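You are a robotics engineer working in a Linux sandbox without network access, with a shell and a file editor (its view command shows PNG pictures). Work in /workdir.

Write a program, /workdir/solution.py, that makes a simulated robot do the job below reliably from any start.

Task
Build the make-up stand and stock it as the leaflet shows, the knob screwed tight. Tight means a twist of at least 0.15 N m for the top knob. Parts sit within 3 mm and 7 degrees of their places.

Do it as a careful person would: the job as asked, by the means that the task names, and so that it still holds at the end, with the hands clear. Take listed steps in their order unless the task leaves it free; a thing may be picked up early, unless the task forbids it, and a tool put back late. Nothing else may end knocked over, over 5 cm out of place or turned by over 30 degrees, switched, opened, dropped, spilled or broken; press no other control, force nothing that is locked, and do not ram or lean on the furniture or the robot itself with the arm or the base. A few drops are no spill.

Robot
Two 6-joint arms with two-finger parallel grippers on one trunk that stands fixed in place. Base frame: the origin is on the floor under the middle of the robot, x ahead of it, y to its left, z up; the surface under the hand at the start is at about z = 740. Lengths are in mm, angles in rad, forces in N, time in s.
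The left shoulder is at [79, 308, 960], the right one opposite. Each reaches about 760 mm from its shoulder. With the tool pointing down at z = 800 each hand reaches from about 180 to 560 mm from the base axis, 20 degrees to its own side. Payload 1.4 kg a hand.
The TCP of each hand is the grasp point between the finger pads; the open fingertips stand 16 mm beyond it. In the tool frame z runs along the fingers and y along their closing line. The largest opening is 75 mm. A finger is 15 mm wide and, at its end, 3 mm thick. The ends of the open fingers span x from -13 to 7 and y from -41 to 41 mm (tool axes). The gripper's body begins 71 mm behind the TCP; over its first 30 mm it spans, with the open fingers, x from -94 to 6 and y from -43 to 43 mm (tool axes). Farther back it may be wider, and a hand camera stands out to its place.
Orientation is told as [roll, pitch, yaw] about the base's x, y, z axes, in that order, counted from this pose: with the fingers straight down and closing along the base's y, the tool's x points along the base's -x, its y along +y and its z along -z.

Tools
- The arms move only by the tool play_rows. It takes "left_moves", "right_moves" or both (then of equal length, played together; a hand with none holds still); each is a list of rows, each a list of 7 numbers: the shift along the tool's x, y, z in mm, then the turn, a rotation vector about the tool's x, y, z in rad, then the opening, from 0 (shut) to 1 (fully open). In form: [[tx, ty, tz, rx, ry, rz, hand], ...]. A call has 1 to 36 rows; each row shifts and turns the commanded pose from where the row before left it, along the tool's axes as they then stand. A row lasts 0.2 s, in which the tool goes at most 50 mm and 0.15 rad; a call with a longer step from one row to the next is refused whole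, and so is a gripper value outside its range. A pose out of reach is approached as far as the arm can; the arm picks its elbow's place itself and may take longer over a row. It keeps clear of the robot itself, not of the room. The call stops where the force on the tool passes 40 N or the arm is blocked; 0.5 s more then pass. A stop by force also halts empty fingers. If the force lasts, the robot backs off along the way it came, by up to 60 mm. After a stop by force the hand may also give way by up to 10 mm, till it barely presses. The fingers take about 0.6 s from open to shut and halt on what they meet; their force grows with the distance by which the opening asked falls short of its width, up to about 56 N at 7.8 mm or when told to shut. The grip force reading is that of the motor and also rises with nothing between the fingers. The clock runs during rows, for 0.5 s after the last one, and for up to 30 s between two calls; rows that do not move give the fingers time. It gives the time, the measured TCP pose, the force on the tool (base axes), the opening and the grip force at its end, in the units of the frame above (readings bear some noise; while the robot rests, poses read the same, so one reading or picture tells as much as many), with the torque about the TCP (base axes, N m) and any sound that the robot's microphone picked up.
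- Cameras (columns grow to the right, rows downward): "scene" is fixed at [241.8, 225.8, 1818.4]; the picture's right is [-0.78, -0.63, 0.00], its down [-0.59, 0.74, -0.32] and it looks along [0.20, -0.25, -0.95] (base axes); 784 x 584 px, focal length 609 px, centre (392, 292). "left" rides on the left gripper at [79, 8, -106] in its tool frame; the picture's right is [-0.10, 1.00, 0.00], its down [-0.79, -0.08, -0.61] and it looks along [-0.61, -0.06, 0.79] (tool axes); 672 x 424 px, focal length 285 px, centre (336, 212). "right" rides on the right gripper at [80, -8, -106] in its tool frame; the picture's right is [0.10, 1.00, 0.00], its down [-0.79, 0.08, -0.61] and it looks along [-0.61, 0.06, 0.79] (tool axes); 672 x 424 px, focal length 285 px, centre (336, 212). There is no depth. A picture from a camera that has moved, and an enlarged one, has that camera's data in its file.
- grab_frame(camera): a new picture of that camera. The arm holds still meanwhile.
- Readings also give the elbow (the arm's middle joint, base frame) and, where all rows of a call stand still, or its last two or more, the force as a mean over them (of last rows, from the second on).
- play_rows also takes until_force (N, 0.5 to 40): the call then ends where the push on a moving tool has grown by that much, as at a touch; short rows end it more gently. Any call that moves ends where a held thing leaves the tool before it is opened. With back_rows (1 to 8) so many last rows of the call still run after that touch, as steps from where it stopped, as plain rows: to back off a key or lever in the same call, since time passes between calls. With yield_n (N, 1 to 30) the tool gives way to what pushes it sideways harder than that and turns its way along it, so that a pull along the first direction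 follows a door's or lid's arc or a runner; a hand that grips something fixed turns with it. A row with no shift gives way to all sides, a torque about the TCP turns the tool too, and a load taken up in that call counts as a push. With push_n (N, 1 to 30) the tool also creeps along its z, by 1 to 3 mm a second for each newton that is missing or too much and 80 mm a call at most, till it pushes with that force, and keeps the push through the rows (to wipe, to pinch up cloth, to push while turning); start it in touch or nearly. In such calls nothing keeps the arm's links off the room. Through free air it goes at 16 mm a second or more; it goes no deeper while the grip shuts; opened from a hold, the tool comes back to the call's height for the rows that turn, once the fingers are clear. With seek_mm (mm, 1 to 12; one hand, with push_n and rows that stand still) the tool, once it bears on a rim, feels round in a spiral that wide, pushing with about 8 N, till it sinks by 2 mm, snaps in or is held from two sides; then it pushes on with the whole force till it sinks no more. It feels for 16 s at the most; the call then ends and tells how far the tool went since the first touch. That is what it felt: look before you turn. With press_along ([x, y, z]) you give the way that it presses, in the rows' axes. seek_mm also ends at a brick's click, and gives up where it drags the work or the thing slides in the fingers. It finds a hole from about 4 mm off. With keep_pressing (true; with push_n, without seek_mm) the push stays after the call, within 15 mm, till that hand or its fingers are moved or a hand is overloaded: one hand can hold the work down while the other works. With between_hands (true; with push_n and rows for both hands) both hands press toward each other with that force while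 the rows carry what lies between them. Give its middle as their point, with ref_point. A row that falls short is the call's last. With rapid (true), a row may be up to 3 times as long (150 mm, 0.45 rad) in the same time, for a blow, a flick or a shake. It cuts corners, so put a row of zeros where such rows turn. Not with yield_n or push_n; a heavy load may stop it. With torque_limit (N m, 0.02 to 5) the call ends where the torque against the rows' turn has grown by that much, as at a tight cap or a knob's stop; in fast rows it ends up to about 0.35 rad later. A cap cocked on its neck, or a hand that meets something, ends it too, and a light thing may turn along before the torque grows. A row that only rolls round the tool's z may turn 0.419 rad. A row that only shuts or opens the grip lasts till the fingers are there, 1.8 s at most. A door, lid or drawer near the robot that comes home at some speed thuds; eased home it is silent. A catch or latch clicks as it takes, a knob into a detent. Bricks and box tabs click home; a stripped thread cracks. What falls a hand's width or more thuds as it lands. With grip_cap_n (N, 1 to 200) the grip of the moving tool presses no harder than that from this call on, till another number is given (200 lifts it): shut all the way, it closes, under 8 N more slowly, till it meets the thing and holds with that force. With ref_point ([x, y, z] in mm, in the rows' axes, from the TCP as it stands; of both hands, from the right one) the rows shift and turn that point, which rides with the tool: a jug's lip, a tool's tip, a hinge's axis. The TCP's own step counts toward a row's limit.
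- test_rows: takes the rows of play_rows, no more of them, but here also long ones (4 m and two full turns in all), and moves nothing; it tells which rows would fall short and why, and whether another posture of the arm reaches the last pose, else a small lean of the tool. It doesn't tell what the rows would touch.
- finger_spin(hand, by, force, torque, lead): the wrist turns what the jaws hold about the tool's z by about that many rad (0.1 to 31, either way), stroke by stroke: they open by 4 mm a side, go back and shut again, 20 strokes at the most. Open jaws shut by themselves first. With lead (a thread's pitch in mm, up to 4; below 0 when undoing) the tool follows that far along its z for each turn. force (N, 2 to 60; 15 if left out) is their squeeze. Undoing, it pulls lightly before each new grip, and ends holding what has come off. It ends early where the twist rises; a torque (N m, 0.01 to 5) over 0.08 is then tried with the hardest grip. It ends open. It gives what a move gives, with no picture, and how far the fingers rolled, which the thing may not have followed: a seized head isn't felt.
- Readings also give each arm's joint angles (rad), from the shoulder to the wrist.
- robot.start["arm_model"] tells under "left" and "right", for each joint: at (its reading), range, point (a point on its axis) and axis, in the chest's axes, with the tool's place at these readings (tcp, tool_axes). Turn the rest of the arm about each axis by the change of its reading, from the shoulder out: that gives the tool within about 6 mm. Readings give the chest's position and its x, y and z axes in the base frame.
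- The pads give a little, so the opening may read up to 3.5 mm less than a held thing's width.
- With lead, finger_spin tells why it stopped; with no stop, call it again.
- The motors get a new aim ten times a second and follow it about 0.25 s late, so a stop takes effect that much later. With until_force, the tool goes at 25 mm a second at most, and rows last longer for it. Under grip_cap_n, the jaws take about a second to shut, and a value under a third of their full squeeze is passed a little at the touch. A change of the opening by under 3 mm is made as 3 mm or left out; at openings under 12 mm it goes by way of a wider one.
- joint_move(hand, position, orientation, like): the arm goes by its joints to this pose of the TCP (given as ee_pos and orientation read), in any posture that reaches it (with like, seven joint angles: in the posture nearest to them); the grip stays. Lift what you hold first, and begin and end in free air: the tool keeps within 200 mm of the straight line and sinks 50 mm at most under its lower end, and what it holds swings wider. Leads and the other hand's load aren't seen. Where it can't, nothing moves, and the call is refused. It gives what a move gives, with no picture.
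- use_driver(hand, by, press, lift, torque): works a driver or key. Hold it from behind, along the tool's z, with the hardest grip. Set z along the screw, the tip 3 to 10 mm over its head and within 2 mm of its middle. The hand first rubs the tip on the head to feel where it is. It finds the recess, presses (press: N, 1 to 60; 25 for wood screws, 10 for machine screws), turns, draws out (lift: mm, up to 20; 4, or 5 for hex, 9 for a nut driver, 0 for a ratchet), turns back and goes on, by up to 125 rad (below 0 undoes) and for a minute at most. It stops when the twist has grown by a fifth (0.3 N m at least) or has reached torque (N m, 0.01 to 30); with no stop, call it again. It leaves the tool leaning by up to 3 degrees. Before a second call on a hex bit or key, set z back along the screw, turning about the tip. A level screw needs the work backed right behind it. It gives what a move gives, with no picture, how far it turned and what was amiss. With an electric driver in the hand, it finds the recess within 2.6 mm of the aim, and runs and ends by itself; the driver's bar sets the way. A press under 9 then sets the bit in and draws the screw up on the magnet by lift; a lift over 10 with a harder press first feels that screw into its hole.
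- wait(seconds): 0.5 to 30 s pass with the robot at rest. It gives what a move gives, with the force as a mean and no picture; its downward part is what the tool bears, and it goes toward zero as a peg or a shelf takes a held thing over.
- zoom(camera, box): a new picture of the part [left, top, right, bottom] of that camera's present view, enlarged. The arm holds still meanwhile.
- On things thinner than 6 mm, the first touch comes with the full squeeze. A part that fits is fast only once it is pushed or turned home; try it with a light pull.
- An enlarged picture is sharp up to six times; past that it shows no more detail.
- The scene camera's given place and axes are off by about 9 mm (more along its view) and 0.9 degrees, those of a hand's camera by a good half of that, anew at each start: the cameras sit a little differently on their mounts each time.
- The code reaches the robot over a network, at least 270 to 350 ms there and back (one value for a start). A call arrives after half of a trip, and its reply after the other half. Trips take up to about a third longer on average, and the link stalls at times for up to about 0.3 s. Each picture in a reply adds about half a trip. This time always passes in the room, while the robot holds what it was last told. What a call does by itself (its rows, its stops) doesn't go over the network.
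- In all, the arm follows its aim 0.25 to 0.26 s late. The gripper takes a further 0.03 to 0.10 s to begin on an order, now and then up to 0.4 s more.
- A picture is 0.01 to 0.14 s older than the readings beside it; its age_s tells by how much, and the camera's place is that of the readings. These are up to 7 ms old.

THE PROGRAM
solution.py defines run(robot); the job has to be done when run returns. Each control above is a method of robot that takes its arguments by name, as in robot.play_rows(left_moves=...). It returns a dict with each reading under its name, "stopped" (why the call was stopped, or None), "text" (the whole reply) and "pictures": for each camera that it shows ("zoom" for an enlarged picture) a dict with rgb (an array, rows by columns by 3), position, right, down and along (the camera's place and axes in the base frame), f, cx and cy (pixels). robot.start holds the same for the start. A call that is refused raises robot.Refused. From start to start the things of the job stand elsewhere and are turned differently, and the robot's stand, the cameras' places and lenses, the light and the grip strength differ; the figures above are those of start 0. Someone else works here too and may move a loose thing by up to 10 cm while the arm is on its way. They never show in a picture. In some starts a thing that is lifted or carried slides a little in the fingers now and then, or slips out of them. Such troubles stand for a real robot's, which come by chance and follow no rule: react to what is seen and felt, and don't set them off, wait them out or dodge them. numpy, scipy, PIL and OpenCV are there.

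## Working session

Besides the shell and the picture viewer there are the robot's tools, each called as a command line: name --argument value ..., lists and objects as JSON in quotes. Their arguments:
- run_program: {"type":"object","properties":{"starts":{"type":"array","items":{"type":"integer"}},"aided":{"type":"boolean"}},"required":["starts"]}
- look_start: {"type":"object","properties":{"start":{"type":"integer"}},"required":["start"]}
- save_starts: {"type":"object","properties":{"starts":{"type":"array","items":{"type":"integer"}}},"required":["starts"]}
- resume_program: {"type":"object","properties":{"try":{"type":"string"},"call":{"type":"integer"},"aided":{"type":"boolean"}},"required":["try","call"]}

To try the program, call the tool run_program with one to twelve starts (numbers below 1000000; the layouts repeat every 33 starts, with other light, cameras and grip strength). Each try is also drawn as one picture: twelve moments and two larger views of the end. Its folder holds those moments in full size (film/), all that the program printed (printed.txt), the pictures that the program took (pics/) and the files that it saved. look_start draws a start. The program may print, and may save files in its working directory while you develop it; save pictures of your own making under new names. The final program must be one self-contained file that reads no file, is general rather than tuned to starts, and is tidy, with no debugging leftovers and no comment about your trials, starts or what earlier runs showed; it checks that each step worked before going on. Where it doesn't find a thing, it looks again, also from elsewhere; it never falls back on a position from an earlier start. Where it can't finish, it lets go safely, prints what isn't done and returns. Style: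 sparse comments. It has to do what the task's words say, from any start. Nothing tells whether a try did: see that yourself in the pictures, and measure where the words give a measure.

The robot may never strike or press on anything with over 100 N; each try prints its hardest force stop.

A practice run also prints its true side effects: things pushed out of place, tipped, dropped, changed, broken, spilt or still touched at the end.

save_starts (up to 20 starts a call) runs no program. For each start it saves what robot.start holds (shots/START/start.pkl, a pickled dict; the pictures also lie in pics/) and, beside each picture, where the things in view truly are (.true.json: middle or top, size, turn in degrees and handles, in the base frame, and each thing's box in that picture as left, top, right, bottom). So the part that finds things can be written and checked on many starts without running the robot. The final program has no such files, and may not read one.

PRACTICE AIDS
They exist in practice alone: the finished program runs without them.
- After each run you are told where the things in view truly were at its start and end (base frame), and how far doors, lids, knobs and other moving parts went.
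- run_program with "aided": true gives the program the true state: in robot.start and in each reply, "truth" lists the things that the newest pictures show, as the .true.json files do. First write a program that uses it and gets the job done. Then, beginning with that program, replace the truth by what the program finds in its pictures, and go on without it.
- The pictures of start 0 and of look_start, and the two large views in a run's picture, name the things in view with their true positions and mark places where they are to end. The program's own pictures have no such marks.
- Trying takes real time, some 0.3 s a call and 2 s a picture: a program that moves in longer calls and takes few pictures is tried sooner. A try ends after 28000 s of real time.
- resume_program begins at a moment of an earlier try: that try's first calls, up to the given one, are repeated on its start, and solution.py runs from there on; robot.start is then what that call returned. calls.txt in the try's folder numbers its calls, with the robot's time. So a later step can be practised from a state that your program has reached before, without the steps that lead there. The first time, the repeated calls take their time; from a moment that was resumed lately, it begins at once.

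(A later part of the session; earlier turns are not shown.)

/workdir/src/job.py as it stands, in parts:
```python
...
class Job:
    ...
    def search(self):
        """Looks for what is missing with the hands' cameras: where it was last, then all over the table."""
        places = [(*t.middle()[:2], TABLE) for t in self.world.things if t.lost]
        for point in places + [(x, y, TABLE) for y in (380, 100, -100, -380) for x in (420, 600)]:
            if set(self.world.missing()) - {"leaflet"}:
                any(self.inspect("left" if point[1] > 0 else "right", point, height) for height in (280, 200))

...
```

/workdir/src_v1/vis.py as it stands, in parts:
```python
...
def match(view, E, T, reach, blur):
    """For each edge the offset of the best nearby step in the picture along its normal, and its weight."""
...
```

run_program --starts '[6,4]'

```text
start 6: the program ran to its end; ended at 1427 s after 743 calls; force stops 0; side effects: none; picture: runs/022_start6/film.png
truly, at the start (base frame, mm): large tier middle [470.0, 310.0, 750.0], turned -87.0 degrees; small tier middle [480.0, -85.0, 753.0], turned -79.0 degrees; divider panel middle [368.0, 451.0, 786.0], turned -68.0 degrees; night cream jar middle [304.0, 449.0, 759.0], turned -62.0 degrees; nail varnish bottle middle [573.0, 134.0, 774.0], turned 74.0 degrees; navy lipstick middle [550.0, 55.0, 776.0], turned -134.0 degrees; divider panel middle [404.0, 465.0, 786.0], turned -68.0 degrees; night cream jar middle [633.0, 479.0, 759.0], turned -90.0 degrees; nail varnish bottle middle [286.0, -201.0, 774.0], turned -147.0 degrees; navy lipstick middle [298.0, -253.0, 776.0], turned 112.0 degrees; divider panel middle [439.0, 480.0, 786.0], turned -68.0 degrees; night cream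 jar middle [289.0, 189.0, 759.0], turned 97.0 degrees; nail varnish bottle middle [313.0, -81.0, 774.0], turned -168.0 degrees; navy lipstick middle [431.0, -358.0, 776.0], turned 19.0 degrees; divider panel middle [474.0, 494.0, 786.0], turned -68.0 degrees; night cream jar middle [325.0, 24.0, 759.0], turned -63.0 degrees
truly, at the end (base frame, mm): large tier middle [439.0, 105.0, 764.0], turned -128.0 degrees; small tier middle [439.0, 105.0, 847.0], turned -36.0 degrees; divider panel middle [409.0, 66.0, 796.0], turned 52.0 degrees; nail varnish bottle middle [470.0, 147.0, 872.0], turned 82.0 degrees; navy lipstick middle [431.0, 157.0, 874.0], turned -154.0 degrees; divider panel middle [469.0, 142.0, 796.0], turned -128.0 degrees; night cream jar middle [431.0, 160.0, 777.0], turned 166.0 degrees; nail varnish bottle middle [483.0, 73.0, 872.0], turned 177.0 degrees; navy lipstick middle [448.0, 51.0, 874.0], turned 80.0 degrees; divider panel middle [401.0, 134.0, 796.0], turned 142.0 degrees; night cream jar middle [383.0, 97.0, 777.0], turned 25.0 degrees; nail varnish bottle middle [395.0, 135.0, 872.0], turned -144.0 degrees; navy lipstick middle [386.0, 95.0, 874.0], turned 89.0 degrees; divider panel middle [477.0, 75.0, 796.0], turned 142.0 degrees; night cream jar middle [447.0, 49.0, 777.0], turned -46.0 degrees; nail varnish bottle middle [407.0, 61.0, 872.0], turned -179.0 degrees
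The stand is built and stocked, and its knob is tight.
missing [] seated 19 real 2370 743 286

start 4: the program ran to its end; ended at 1455 s after 728 calls; force stops 0; side effects: none; picture: runs/022_start4/film.png
truly, at the start (base frame, mm): large tier middle [527.0, 138.0, 750.0], turned -82.0 degrees; small tier middle [591.0, -253.0, 753.0], turned -168.0 degrees; divider panel middle [490.0, 338.0, 786.0], turned -89.0 degrees; night cream jar middle [674.0, 213.0, 759.0], turned -87.0 degrees; nail varnish bottle middle [373.0, -35.0, 774.0], turned -27.0 degrees; navy lipstick middle [749.0, -256.0, 776.0], turned -153.0 degrees; divider panel middle [528.0, 339.0, 786.0], turned -89.0 degrees; night cream jar middle [406.0, 327.0, 759.0], turned -140.0 degrees; nail varnish bottle middle [410.0, -125.0, 774.0], turned -81.0 degrees; navy lipstick middle [455.0, -481.0, 776.0], turned 143.0 degrees; divider panel middle [566.0, 340.0, 786.0], turned -89.0 degrees; night cream jar middle [672.0, 278.0, 759.0], turned -21.0 degrees; nail varnish bottle middle [477.0, -425.0, 774.0], turned -33.0 degrees; navy lipstick middle [593.0, -369.0, 776.0], turned -139.0 degrees; divider panel middle [604.0, 341.0, 786.0], turned -89.0 degrees; night cream jar middle [376.0, 83.0, 759.0], turned -23.0 degrees
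truly, at the end (base frame, mm): large tier middle [486.0, -9.0, 764.0], turned -60.0 degrees; small tier middle [485.0, -9.0, 847.0], turned -151.0 degrees; divider panel middle [444.0, -33.0, 796.0], turned -150.0 degrees; night cream jar middle [432.0, 5.0, 777.0], turned -90.0 degrees; nail varnish bottle middle [532.0, 17.0, 872.0], turned -5.0 degrees; navy lipstick middle [501.0, 42.0, 874.0], turned -79.0 degrees; night cream jar middle [539.0, -23.0, 777.0], turned -156.0 degrees; nail varnish bottle middle [510.0, -56.0, 872.0], turned -84.0 degrees; navy lipstick middle [434.0, 7.0, 874.0], turned -126.0 degrees; divider panel middle [509.0, -51.0, 796.0], turned -60.0 degrees; night cream jar middle [472.0, -63.0, 777.0], turned 54.0 degrees; nail varnish bottle middle [459.0, 38.0, 872.0], turned 26.0 degrees; navy lipstick middle [537.0, -23.0, 874.0], turned -108.0 degrees; divider panel middle [527.0, 15.0, 796.0], turned -150.0 degrees; nail varnish bottle middle [440.0, -34.0, 872.0], turned -39.0 degrees; navy lipstick middle [470.0, -59.0, 874.0], turned -134.0 degrees
The stand is built and stocked, and its knob is tight.
missing [] seated 19 real 2440 728 257
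```

View /workdir/runs/022_start4/film.png

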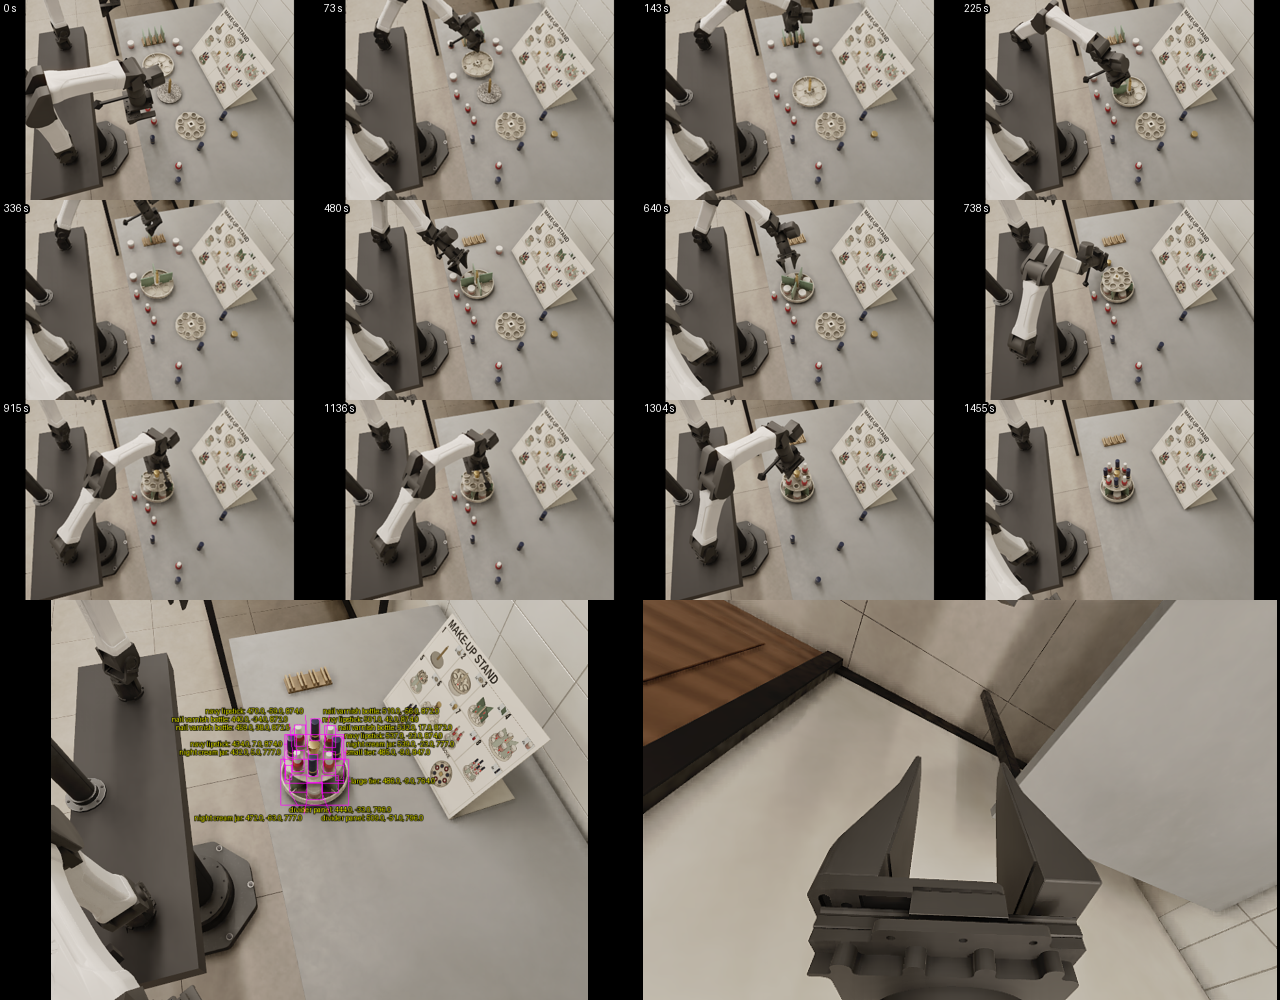

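```bash
cd /workdir
cat > tmp/sm.py <<'E'
import sys,re
for run in sys.argv[1:]:
    L=open(f'/workdir/runs/{run}/log.txt').read().split('\n');cur=None;print('==',run)
    def flush():
        if cur: print(cur['h'],f"looks {cur['n']} blind {cur['b']} nostand {cur['s']} gr {cur['g']} Fz {cur['F']:.0f}",*cur['x'])
    ks=[]
    for l in L:
        m=re.match(r'## c(\d+) t(\d+) (.*)',l)
        if m:
            w=m[3]
            if w.startswith('MOVE'):
                flush();p=re.match(r'MOVE (.*) \[(.*?)\] (\w)\w+ lean (\d+) score (\S+)',w);cur=dict(h=f"c{m[1]} t{m[2]} {p[1][:5]} {p[3]}{p[4]}:{p[5]}",n=0,b=0,s=0,g=0,F=0,x=[])
            elif not cur: print(l[:150])
            elif w.startswith('look'): cur['n']+=1;cur['b']+=w.split()[1]=='False';cur['s']+=w.split()[2]=='False'
            elif w.startswith('at grasp'): cur['g']+=1
            elif w.startswith('put'): cur['x'].append(re.sub(r'\s+',' ',w))
            elif w.startswith('knob h'): cur['x'].append(w.split()[2][:-1]+('' if float(w.split()[-1])<.17 else '/'+w.split()[-3]+'/'+w.split()[-1]))
            elif w.startswith('seen True') or w.startswith('gap'): pass
            else: cur['x'].append(w[:100])
        elif cur and l.startswith('  c'):
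            f=re.search(r'F \[(.*?)\]',l);cur['F']=max(cur['F'],float(f[1].split()[2]))
            t=re.search(r'gap \S+ \S+ (.*)',l)[1].strip()
            if t: cur['x'].append('<'+l.split()[0]+' '+t[:130]+'>')
        elif l.startswith(('REFUSED','Traceback','arm.')): print(l[:200])
    flush()
E
python tmp/sm.py 022_start6 022_start4
```

```text
== 022_start6
c21 t59 large l15:36 looks 11 blind 0 nostand 6 gr 1 Fz 6 put [-2. -0.7 0.2] [-0.1 0.1 -1.2]
c60 t114 panel l0:34 looks 4 blind 3 nostand 0 gr 1 Fz 6 put [ 0.3 0.3 -0.9] [0.2 0.2 0.2]
c83 t152 panel l15:35 looks 3 blind 0 nostand 0 gr 1 Fz 8 put [-0.4 0.2 0.3] [ 0.1 0.1 -0.3]
c104 t186 panel l15:36 looks 15 blind 14 nostand 0 gr 1 Fz 13 blocked blocked put [2.2 0.1 0.4] [ 0.2 -0.4 -0.5]
c151 t262 panel l0:36 looks 11 blind 10 nostand 0 gr 1 Fz 11 blocked put [ 2.4 -2.1 -0.4] [-1.3 -0.8 -0.2]
c192 t332 jar r49:28 looks 3 blind 0 nostand 0 gr 2 Fz 3 put [1.3 0.7 0.7] [-0.2 -0.2 0.2]
c213 t375 jar l0:32 looks 4 blind 3 nostand 0 gr 1 Fz 3 put [ 0.4 -0. -0.4] [ 0.4 -0.7 -0.2]
c235 t414 jar l49:32 looks 3 blind 0 nostand 0 gr 2 Fz 6 put [1.7 1.1 0.2] [ 0.1 0.1 -0.6]
c256 t450 jar r42:33 looks 4 blind 0 nostand 0 gr 2 Fz 4 put [-0.6 2.5 0.1] [ 0. -0. -0.1]
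c280 t493 small r35:32 looks 10 blind 0 nostand 8 gr 1 Fz 3 put [-1.1 -0.5 1. ] [ 0.1 -0.4 -0.3]
c316 t546 knob r42:34 looks 3 blind 0 nostand 0 gr 1 Fz 8 put [-0.7 -0.5 7.8] [ 0. 0.6 -46.5] 7.6 7.3 6.8 6.3 5.7 5.1 4.5 3.8 3.2 2.5 1.9 1.3 0.5/2.4/0.47 0.1/-10.9/0.76 -0.0/-35.2/0.88 <c445 left hand out of reach, approached as far as the arm can: row 1 (row 1: the arm can't take that pose from this posture; short by 0> 0.1
c448 t890 varni l25:36 looks 4 blind 0 nostand 0 gr 3 Fz 6 put [-0.8 -0.8 -0.5] [0.1 0.9 0.4]
c472 t929 varni l15:36 looks 4 blind 0 nostand 0 gr 1 Fz 8 put [-0.8 0.5 -0.7] [0.2 0. 0.1]
c494 t966 varni l25:37 looks 0 blind 0 nostand 0 gr 0 Fz 0 TROUBLE it has moved
c505 t982 varni l34:36 looks 0 blind 0 nostand 0 gr 3 Fz 2 TROUBLE the fingers are held up
c522 t1016 varni l42:36 looks 0 blind 0 nostand 0 gr 3 Fz 2 TROUBLE the fingers are held up
c539 t1051 varni l49:34 looks 0 blind 0 nostand 0 gr 3 Fz 3 TROUBLE the fingers are held up
c556 t1086 varni r34:34 looks 3 blind 0 nostand 0 gr 1 Fz 4 put [ 1.2 0. -0.1] [-0.2 -0.6 -0.3]
c576 t1122 varni l15:38 looks 9 blind 0 nostand 0 gr 3 Fz 6 put [-0.7 0. -0.4] [0.3 0.2 0.9]
c611 t1181 lipst r42:31 looks 4 blind 0 nostand 0 gr 2 Fz 4 put [0.5 1.1 0.1] [ 0.5 -0.4 -0.4]
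c635 t1226 lipst l34:35 looks 0 blind 0 nostand 0 gr 0 Fz 2 TROUBLE it has moved
c647 t1252 lipst l42:35 looks 0 blind 0 nostand 0 gr 0 Fz 1 TROUBLE it has moved
c660 t1278 lipst l49:33 looks 0 blind 0 nostand 0 gr 3 Fz 3 TROUBLE the fingers are held up
c677 t1314 lipst r42:34 looks 3 blind 0 nostand 0 gr 1 Fz 3 put [ 0.7 0.3 -0.1] [ 0.7 -0.8 -0.3]
c697 t1349 lipst r25:35 looks 4 blind 0 nostand 0 gr 2 Fz 4 put [ 1. -0.2 -0.5] [-0.3 -0.2 -0.2]
c719 t1384 lipst r25:36 looks 5 blind 0 nostand 0 gr 1 Fz 4 put [ 0.5 -0. -1. ] [0.1 0.1 0.1]
== 022_start4
c21 t59 large l40:34 looks 14 blind 0 nostand 0 gr 1 Fz 4 put [-0.2 -0.3 -0.6] [-0.2 -0.1 -0.1]
c70 t134 panel l40:30 looks 6 blind 0 nostand 0 gr 1 Fz 5 put [ 1.5 -0.7 -0.5] [-0.2 -0.1 -1.2]
c98 t184 panel l28:33 looks 4 blind 0 nostand 0 gr 1 Fz 3 put [-0.9 -1.1 0. ] [-0.6 -0.4 -0.7]
c121 t224 base l42:30 looks 0 blind 0 nostand 0 gr 2 Fz 2
c137 t258 panel l15:32 looks 4 blind 0 nostand 0 gr 3 Fz 2 put [ 0.2 -0.2 -0.5] [ 0. -0.2 -0.4]
c161 t301 panel l25:37 looks 11 blind 0 nostand 11 gr 1 Fz 14 blocked blocked put [ 0. -0.5 -0.2] [-0. -0.1 0.3]
c200 t363 panel l28:31 looks 4 blind 3 nostand 0 gr 1 Fz 5 put [ 1.3 -0.8 -0.8] [-0.3 -0.2 -0.3]
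c223 t406 jar l0:30 looks 3 blind 3 nostand 0 gr 1 Fz 3 put [ 0.4 -0.1 0.2] [-0.2 -0.7 -0.1]
c242 t444 jar l49:33 looks 3 blind 0 nostand 0 gr 1 Fz 4 put [1.4 0.8 0.5] [ 0.1 -0.2 -0.1]
c261 t479 base r42:31 looks 0 blind 0 nostand 0 gr 1 Fz 4
c277 t521 jar l49:33 looks 4 blind 0 nostand 0 gr 1 Fz 4 put [1.5 0.3 0.5] [ 0. -0.1 -0.1]
c300 t562 base r42:31 looks 0 blind 0 nostand 0 gr 2 Fz 4
c316 t602 jar l42:32 looks 3 blind 0 nostand 0 gr 1 Fz 5 put [-0.7 -0.7 0.4] [-0.1 -0. -0.2]
c336 t639 small r35:34 looks 8 blind 0 nostand 6 gr 1 Fz 4 put [-1. -0.2 0.6] [ 0.2 -0.2 -0.1]
c368 t691 knob r57:19 looks 2 blind 0 nostand 2 gr 2 Fz 6 put [ 4.5 -1. 0. ] [ 0. -0. -0.1]
c387 t737 knob l25:35 looks 7 blind 0 nostand 0 gr 1 Fz 7 put [0.1 0.5 8.1] [ 0.3 0. -46.9] 7.5 7.2 6.8 6.6 6.3 5.9 5.6 5.4 5.0 4.7 4.3 4.0 3.3 2.9 2.6 2.3 1.7 1.2 0.3/57.5/0.24 0.4 0.3/57.6/0.72 0.4/29.5/0.66 0.4
c548 t1150 varni l34:36 looks 6 blind 0 nostand 0 gr 1 Fz 5 put [ 1.2 -0.2 -0.4] [-0.3 0.1 -0. ]
c576 t1199 varni r25:37 looks 3 blind 0 nostand 0 gr 1 Fz 3 put [-0.3 0.6 -0.5] [ 0.2 1. -0. ]
c597 t1238 varni r25:37 looks 4 blind 0 nostand 0 gr 1 Fz 3 put [-0. -0.9 -0. ] [-0.5 0.1 -0.1]
c619 t1272 varni r15:37 looks 3 blind 0 nostand 0 gr 1 Fz 3 put [ 1.1 -0.2 -0.4] [ 0.1 -0.2 -0. ]
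c639 t1303 lipst r54:26 looks 3 blind 1 nostand 1 gr 1 Fz 3 put [ 1.1 -0.4 -1.6] [-0.2 1.1 0.3]
c659 t1337 lipst r34:36 looks 5 blind 0 nostand 0 gr 1 Fz 7 put [ 2.3 0. -0.5] [-0. -1. -0.2]
c684 t1378 lipst r15:36 looks 3 blind 0 nostand 0 gr 1 Fz 3 put [-0.1 1.1 -1. ] [ 0.4 0.7 -0.1]
c704 t1410 lipst r25:37 looks 5 blind 0 nostand 0 gr 1 Fz 7 put [ 1.5 0.1 -0.7] [0.3 0.1 0.1]
```

```bash
cd /workdir; cat tmp/lg.sh; W=330 tmp/lg.sh 022_start6 436 452 | cut -c1-330; W=170 tmp/lg.sh 022_start6 494 514
```

```text
#!/bin/bash
# lg.sh run from to
sed -E 's/ +(left|right) joints allow.*//; s/ +/ /g; s/\[ /[/g' /workdir/runs/$1/log.txt | awk -v a=$2 -v b=$3 '{if(match($0,/^ ?c[0-9]+ /)){n=substr($1,2)+0} if(n>=a&&n<=b)print}' | cut -c1-${W:-170}
 c436 t872 play l n2 [444. 99.2 890.5] F [-1.5 1.4 0.7] gap 52.0 0.1 
 c437 t873 play l n1 [444.5 99.2 890.8] F [7.2 -4. 5.4] gap 27.9 59.8 
 c438 t876 play l n7 [444.6 97.2 890.9] F [4.2 -2.9 7.7] gap 27.9 60.1 
 c439 t878 play l n7 [443.7 96.3 891. ] F [4.9 -4.1 6.5] gap 27.9 59.9 
 p151 left f365 sma:0.98/363/s1/d0.3 kno:0.97/30/s5/d1.4
## c440 t878 knob h 0.57 [432.5 107.2] 2.4 twist 0.47
 c441 t881 play l n7 [440.9 96.1 890.8] F [-2.3 -0.1 5.5] gap 28.1 59.9 
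 p152 left f417 sma:0.94/370/s2/d1.1 kno:0.93/30/s3/d1.1
## c442 t881 knob h 0.12 [431. 107.8] -10.9 twist 0.76
 c443 t884 play l n6 [437.9 97.7 890.3] F [-5. 1.2 8. ] gap 28.1 59.7 
 p153 left f417 sma:0.93/368/s6/d2.1 kno:0.93/30/s2/d0.8
## c444 t884 knob h -0.06 [429.6 109.9] -35.2 twist 0.88
 c445 t887 play l n1 [438.2 97.9 891.3] F [0.1 -0.6 -0.4] gap 52.1 0.1 left hand out of reach, approached as far as the arm can: row 1 (row 1: the arm can't take that pose from this posture; short by 0.0 mm and 0.087 rad)
 c446 t890 play l n9 [433.6 109.1 922. ] F [-0.2 -0.1 -2.7] gap 52.1 0.0 
 p154 left f479 sma:0.92/416/s3/d2.4 kno:0.98/48/s2/d0.8
## c447 t890 knob h 0.11 [430.8 110.8] -34.7 twist 0.01
CHECKPOINT 447 real 1512
 p155 scene f643 rac:0.99/171/s2/d1.1 var:0.88/17/s0/d0.5 var:0.85/88/s1/d1.0 var:0.86/86/s0/d0.8 lip:0.84/62/s0/d0.4
## c448 t890 MOVE varnish [564.8 141.5] left lean 25 score 36 to [461.7 154. 838.3]
 c449 t896 play l n8 [554.2 162.3 847.8] F [-3. 0.2 1.8] gap 32.1 0.0 
 p156 left f285 lar:0.96/26/s2/d2.0 sma:0.91/170/s4/d3.0 var:0.84/79/s2/d1.5 lip:0.73/62/s1/d1.0 lip:0.94/70/s0/d0.5
## c450 t896 seen True [0. 0. -0.]
 c451 t899 play l n6 [563.5 136. 827.4] F [-8.9 2.1 0.3] gap 32.1 0.0 
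 p157 left f566 var:0.73/86/s2/d1.5
 c495 t972 play l n11 [302.9 -200.3 857.4] F [-4.5 9.3 -0.6] gap 32.8 0.0 
 p174 left f285 var:0.77/87/s6/d2.3 lip:0.89/96/s1/d0.5 lip:0.87/39/s0/d0.3
## c496 t972 seen True [-0.1 -0.1 0. ]
 c497 t974 play l n6 [285.7 -215.9 850.9] F [-4.2 8.4 -0.4] gap 32.8 0.0 
 p175 left f611 var:0.73/86/s7/d2.6
## c498 t974 TROUBLE it has moved
 p176 left f285 var:0.78/86/s1/d0.6 lip:0.88/76/s4/d1.7 lip:0.91/96/s1/d0.8 lip:1.00/34/s1/d0.6
 c500 t982 play l n29 [53.7 519.3 975.3] F [0.1 1.1 -1.6] gap 32.8 0.0 
 p177 scene f1550 sma:0.95/135/s2/d3.7 kno:1.00/27/s0/d0.3 var:0.88/86/s0/d0.3 var:0.83/87/s0/d0.3 var:0.86/71/s1/d0.6 var:0.80/15/s0/d0.1 lip:0.92/96/s0/d0.3 lip:0.91/94
 p178 scene f1350 lar:0.89/111/s3/d3.7 sma:0.89/403/s4/d5.8 kno:0.98/46/s0/d0.3 pan:1.00/20/s0/d0.1 pan:0.90/21/s0/d0.2 pan:0.73/15/s0/d0.1 jar:0.54/57/s2/d0.6 jar:0.75/4
 p179 scene f1151 lar:0.86/191/s2/d3.1 sma:0.92/402/s4/d5.6 kno:1.00/46/s0/d0.2 pan:1.00/24/s0/d0.1 pan:0.90/21/s0/d0.2 jar:0.61/70/s2/d0.7 jar:0.73/44/s1/d0.4 var:0.93/8
 p180 scene f1134 lar:0.88/191/s2/d3.2 rac:0.99/171/s3/d1.2 sma:0.91/190/s3/d4.5 pan:1.00/24/s0/d0.1 pan:0.95/21/s0/d0.2 jar:0.63/70/s1/d0.5 jar:0.76/45/s1/d0.4 var:0.75/
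CHECKPOINT 504 real 1672
 p181 scene f643 rac:0.99/171/s1/d0.8 var:0.92/86/s0/d0.9 var:0.86/87/s0/d0.9 lip:0.88/96/s0/d0.7 lip:0.86/94/s0/d0.4 lip:0.84/64/s0/d0.3 lip:0.84/62/s0/d0.4
## c505 t982 MOVE varnish [282.4 -198.5] left lean 34 score 36 to [474.1 79.9 838.4]
 c506 t994 play l n30 [302.4 -196.7 856.3] F [-3.7 8.5 -0.2] gap 32.8 0.0 
 p182 left f285 var:0.81/86/s4/d1.8 lip:0.89/44/s2/d1.2 lip:0.89/96/s2/d0.9 lip:0.84/38/s1/d0.4
## c507 t994 seen True [0. 0. -0.]
 c508 t997 play l n5 [280.3 -201.8 840.5] F [1. -0.8 2. ] gap 32.8 0.0 
 p183 left f559 var:0.74/86/s6/d2.4
 c510 t999 play l n5 [285.9 -223.2 819.4] F [-3.7 8.9 0.9] gap 32.8 0.1 
## c510 t999 at grasp [-17.4 2.3 -4.4] [0.1 -2.1 0.3]
 c511 t1001 play l n6 [283. -225.3 819.7] F [-2.1 7.8 1.5] gap 32.8 0.0 
## c511 t1001 at grasp [-18.5 -1. -4. ] [0.1 -2.2 0.5]
 c512 t1003 play l n6 [285.5 -226.1 820.5] F [-3.7 8.8 2.2] gap 32.8 0.1 
## c512 t1003 at grasp [-20.2 1.1 -3.7] [-0.1 -2.6 0.4]
 c513 t1005 play l n6 [286.9 -226.5 820.6] F [-3.5 8. 0.8] gap 32.8 0.0 
## c513 t1005 TROUBLE the fingers are held up
 c514 t1007 play l n1 [286.8 -226.4 820.6] F [1.1 -1.7 2.5] gap 40.7 0.1 
```

```bash
cd /workdir; W=150 tmp/lg.sh 022_start6 104 150 | grep -v '^  c'; grep -E '^(left|right) ' runs/022_start*/log.txt
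```

```text
 c105 t193 play l n19 [479.1 487.2 864.3] F [0.1 0.4 2.7] gap 19.0 0.1 
 p46 left f285 rac:0.97/234/s1/d0.5 pan:0.95/64/s0/d0.2 pan:1.00/50/s0/d0.1 jar:0.80/64/s1/d1.1 jar:0.87/63/s1/d0.5
## c106 t193 seen True [0.1 -0.1 -0. ]
 c107 t195 play l n5 [479.2 496.4 840.8] F [-0.2 -1.3 2.1] gap 19.0 0.1 
 p47 left f477 pan:0.98/64/s2/d1.8
 c109 t198 play l n5 [475.6 505.9 812.6] F [0.4 -0.3 1.9] gap 19.0 0.1 
## c109 t198 at grasp [-1.6 -1.1 0.2] [-0.4 -0.5 -1. ]
 c110 t199 play l n1 [475.4 505.9 812.4] F [4.8 1.8 4.7] gap 4.0 60.0 
## c110 t199 gap 4.0 of 5
 c111 t201 play l n6 [475.4 507.2 834.7] F [1.5 -0.2 -2.9] gap 4.0 59.6 
 p48 left f401 pan*:1.00/32/s2/d2.6
 c113 t207 play l n20 [496.5 111.4 875.7] F [6.1 -3.1 1.1] gap 4.0 59.7 
 p49 left f285 lar:0.97/195/s0/d0.7 sma:1.00/314/s2/d1.3 bas:0.90/79/s0/d0.2 kno:1.00/48/s0/d0.5 pan*:0.91/32/s0/d0.7 pan:1.00/40/s0/d0.2 jar:0.81/47/
## c114 t207 look True True [4.7 19.8 52.1] [0.7 0.2 7.1]
 c115 t210 play l n4 [488.5 91.7 856.9] F [1.2 -0.6 2.3] gap 4.0 60.2 
 c116 t211 play l n5 [491. 91.5 844.6] F [-0.1 0.4 1.7] gap 4.0 60.1 
 p50 left f454 lar:0.91/200/s2/d1.3 bas:0.86/71/s0/d0.1
## c117 t211 look False True [1.5 0.7 21.6] [0.1 -0.1 -0.2]
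 c118 t214 play l n6 [490.2 91.3 843.6] F [0.1 0.2 2.5] gap 4.0 60.0 
 p51 left f456 lar:0.93/206/s1/d1.0 bas:0.87/71/s0/d0.3
## c119 t214 look False True [0.6 0.8 20.7] [0.2 0.1 -0.1]
 c120 t216 play l n6 [489.1 91.2 843.8] F [1.8 -0.7 1.6] gap 4.0 59.5 
 p52 left f461 lar:0.92/211/s0/d0.5 bas:0.86/70/s0/d0.2
## c121 t216 look False True [-0.7 0.9 20.9] [0.3 0.3 -0.2]
 c122 t219 play l n6 [488.8 90.7 842.5] F [4.2 -2.3 -0.2] gap 4.0 59.8 
 p53 left f463 lar:0.90/212/s1/d0.6 bas:0.78/69/s0/d0.3
## c123 t219 look False True [-1.4 -0.3 19.2] [-0.1 0.2 -0.3]
 c124 t222 play l n7 [490.1 90.8 845.1] F [-1. -0.1 1.9] gap 4.0 59.7 
 p54 left f456 lar:0.92/213/s0/d0.3 bas:0.79/72/s0/d0.1
## c125 t222 look False True [0.2 -1. 21.9] [-0.2 0. -0.3]
 c126 t224 play l n6 [489.8 91.1 845.1] F [1.5 -0.6 1.5] gap 4.0 60.4 
 p55 left f458 lar:0.92/213/s0/d0.3 bas:0.82/71/s0/d0.1
## c127 t224 look False True [-0.4 -0.8 22.2] [-0.1 0.1 -0.3]
 c128 t227 play l n6 [489.5 90.7 836.6] F [2.2 -0.6 12.8] gap 4.0 60.0 
 p56 left f469 lar:0.92/200/s8/d1.9 bas:0.76/62/s0/d0.1
## c129 t227 look False True [0.1 -0.8 14.3] [-0.1 -0. -0.2]
## c129 t227 blocked
 c130 t230 play l n8 [488.5 90.5 843.5] F [5.2 -2.3 0.4] gap 4.0 59.7 
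 c131 t232 play l n6 [488.8 91.2 845. ] F [1. -0.5 0. ] gap 4.0 60.3 
 p57 left f461 lar:0.92/213/s2/d0.9 bas:0.80/70/s0/d0.1
## c132 t232 look False True [-1.7 -0.4 21.7] [-0. 0.4 -0.2]
 c133 t235 play l n6 [489.4 91.6 842.6] F [5.7 -3.7 0. ] gap 4.0 60.4 
 p58 left f462 lar:0.90/210/s3/d1.1 bas:0.81/68/s0/d0.2
## c134 t235 look False True [-1.4 -0.5 19.3] [-0.1 0. -0.2]
 c135 t238 play l n7 [490.4 91.7 845.3] F [4. -1.9 0.7] gap 4.0 59.7 
 p59 left f455 lar:0.90/209/s1/d1.0 bas:0.73/70/s0/d0.1
## c136 t238 look False True [-0.1 -1. 22.1] [-0.2 -0.2 -0.2]
 c137 t240 play l n6 [490.5 91.7 845.8] F [2.1 -0.5 1.4] gap 4.0 59.8 
 p60 left f454 lar:0.93/212/s0/d0.4 bas:0.77/71/s0/d0.1
## c138 t240 look False True [0.2 -0.7 22.6] [-0.1 -0.2 -0.2]
 c139 t243 play l n6 [489.6 92.1 837. ] F [4.5 -2.7 11.9] gap 4.0 59.9 
 p61 left f468 lar:0.90/194/s4/d1.5 bas:0.83/65/s0/d0.1
## c140 t243 look False True [-0.1 -0.5 14.6] [-0.1 -0.3 -0.1]
## c140 t243 blocked
 c141 t251 play l n36 [489.3 91.9 832.5] F [1.6 1.2 -2.1] gap 4.0 60.2 
 c142 t253 play l n2 [491.6 92.2 835.4] F [-9.1 4.1 -0.3] gap 4.0 59.7 
 p62 left f463 lar:0.92/193/s15/d1.3 bas:0.59/63/s0/d0.2
## c143 t253 look False True [2.2 0.1 12.5] [0. -0.8 -0. ]
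 c144 t255 play l n4 [491.4 91.9 833.1] F [-1. 1.1 1.4] gap 4.0 60.2 
 p63 left f463 lar:0.87/203/s1/d0.3 bas:0.87/62/s4/d0.7
## c145 t255 look False True [2. 0.2 10.5] [0.2 -0.5 -0.1]
 c146 t257 play l n5 [491.2 92.7 824.3] F [-2. 0.9 2.2] gap 4.0 59.6 
 c147 t258 play l n2 [491.8 93.2 822.6] F [1.5 0.1 5.3] gap 4.0 60.5 
 c148 t260 play l n1 [491.8 92.9 821.6] F [0.9 -0.3 2.1] gap 26.0 0.1 
 c149 t262 play l n7 [477.9 94. 866.6] F [0. 0.2 -3.5] gap 26.0 0.1 
 p64 left f285 lar:0.93/254/s3/d1.5 bas:0.87/77/s1/d0.5 pan:0.94/31/s1/d1.5 pan:0.64/22/s0/d0.1 pan:1.00/57/s0/d0.2
## c150 t262 put [2.2 0.1 0.4] [0.2 -0.4 -0.5]
CHECKPOINT 150 real 408
 p65 scene f643 rac:0.99/204/s4/d1.1 sma:0.95/131/s0/d0.7 bas:0.97/71/s1/d0.8 jar:0.86/64/s0/d0.7 jar:0.77/96/s0/d0.7 jar:0.79/95/s0/d0.6 jar:0.67/97/
## c151 t262 MOVE panel [355.8 457.3] left lean 0 score 36 to [432. 57.2 758.2]
runs/022_start4/log.txt:left [-0.7 -0.6  0.1  1.7  0.5  0.9  0.3  0.4  0.1] [1.  0.1 0.3]
runs/022_start4/log.txt:right [ 1.1 -0.5 -0.  -0.4  1.   1.1  0.3  0.6  0.1] [ 1.  -0.2  0.2]
runs/022_start6/log.txt:left [-0.6 -1.4  0.2  2.   0.6 -3.8  1.   0.7  0.9] [ 1.  -0.6  0.3]
runs/022_start6/log.txt:right [ 0.7 -1.   0.3 -0.7 -1.1 -1.9  0.7  0.6  0.1] [ 0.7  1.2 -1.3]
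```

```bash
cd /workdir; ls; wc -l src/*.py
```

```text
pics
runs
shots
solution.py
src
src_v1
start0
tmp
    91 src/arm.py
    36 src/dev.py
    13 src/draw.py
   543 src/job.py
   145 src/kin.py
   363 src/plan.py
    77 src/rig.py
   194 src/shapes.py
   401 src/vis.py
   395 src/world.py
    35 src/x1.py
  2293 total
```

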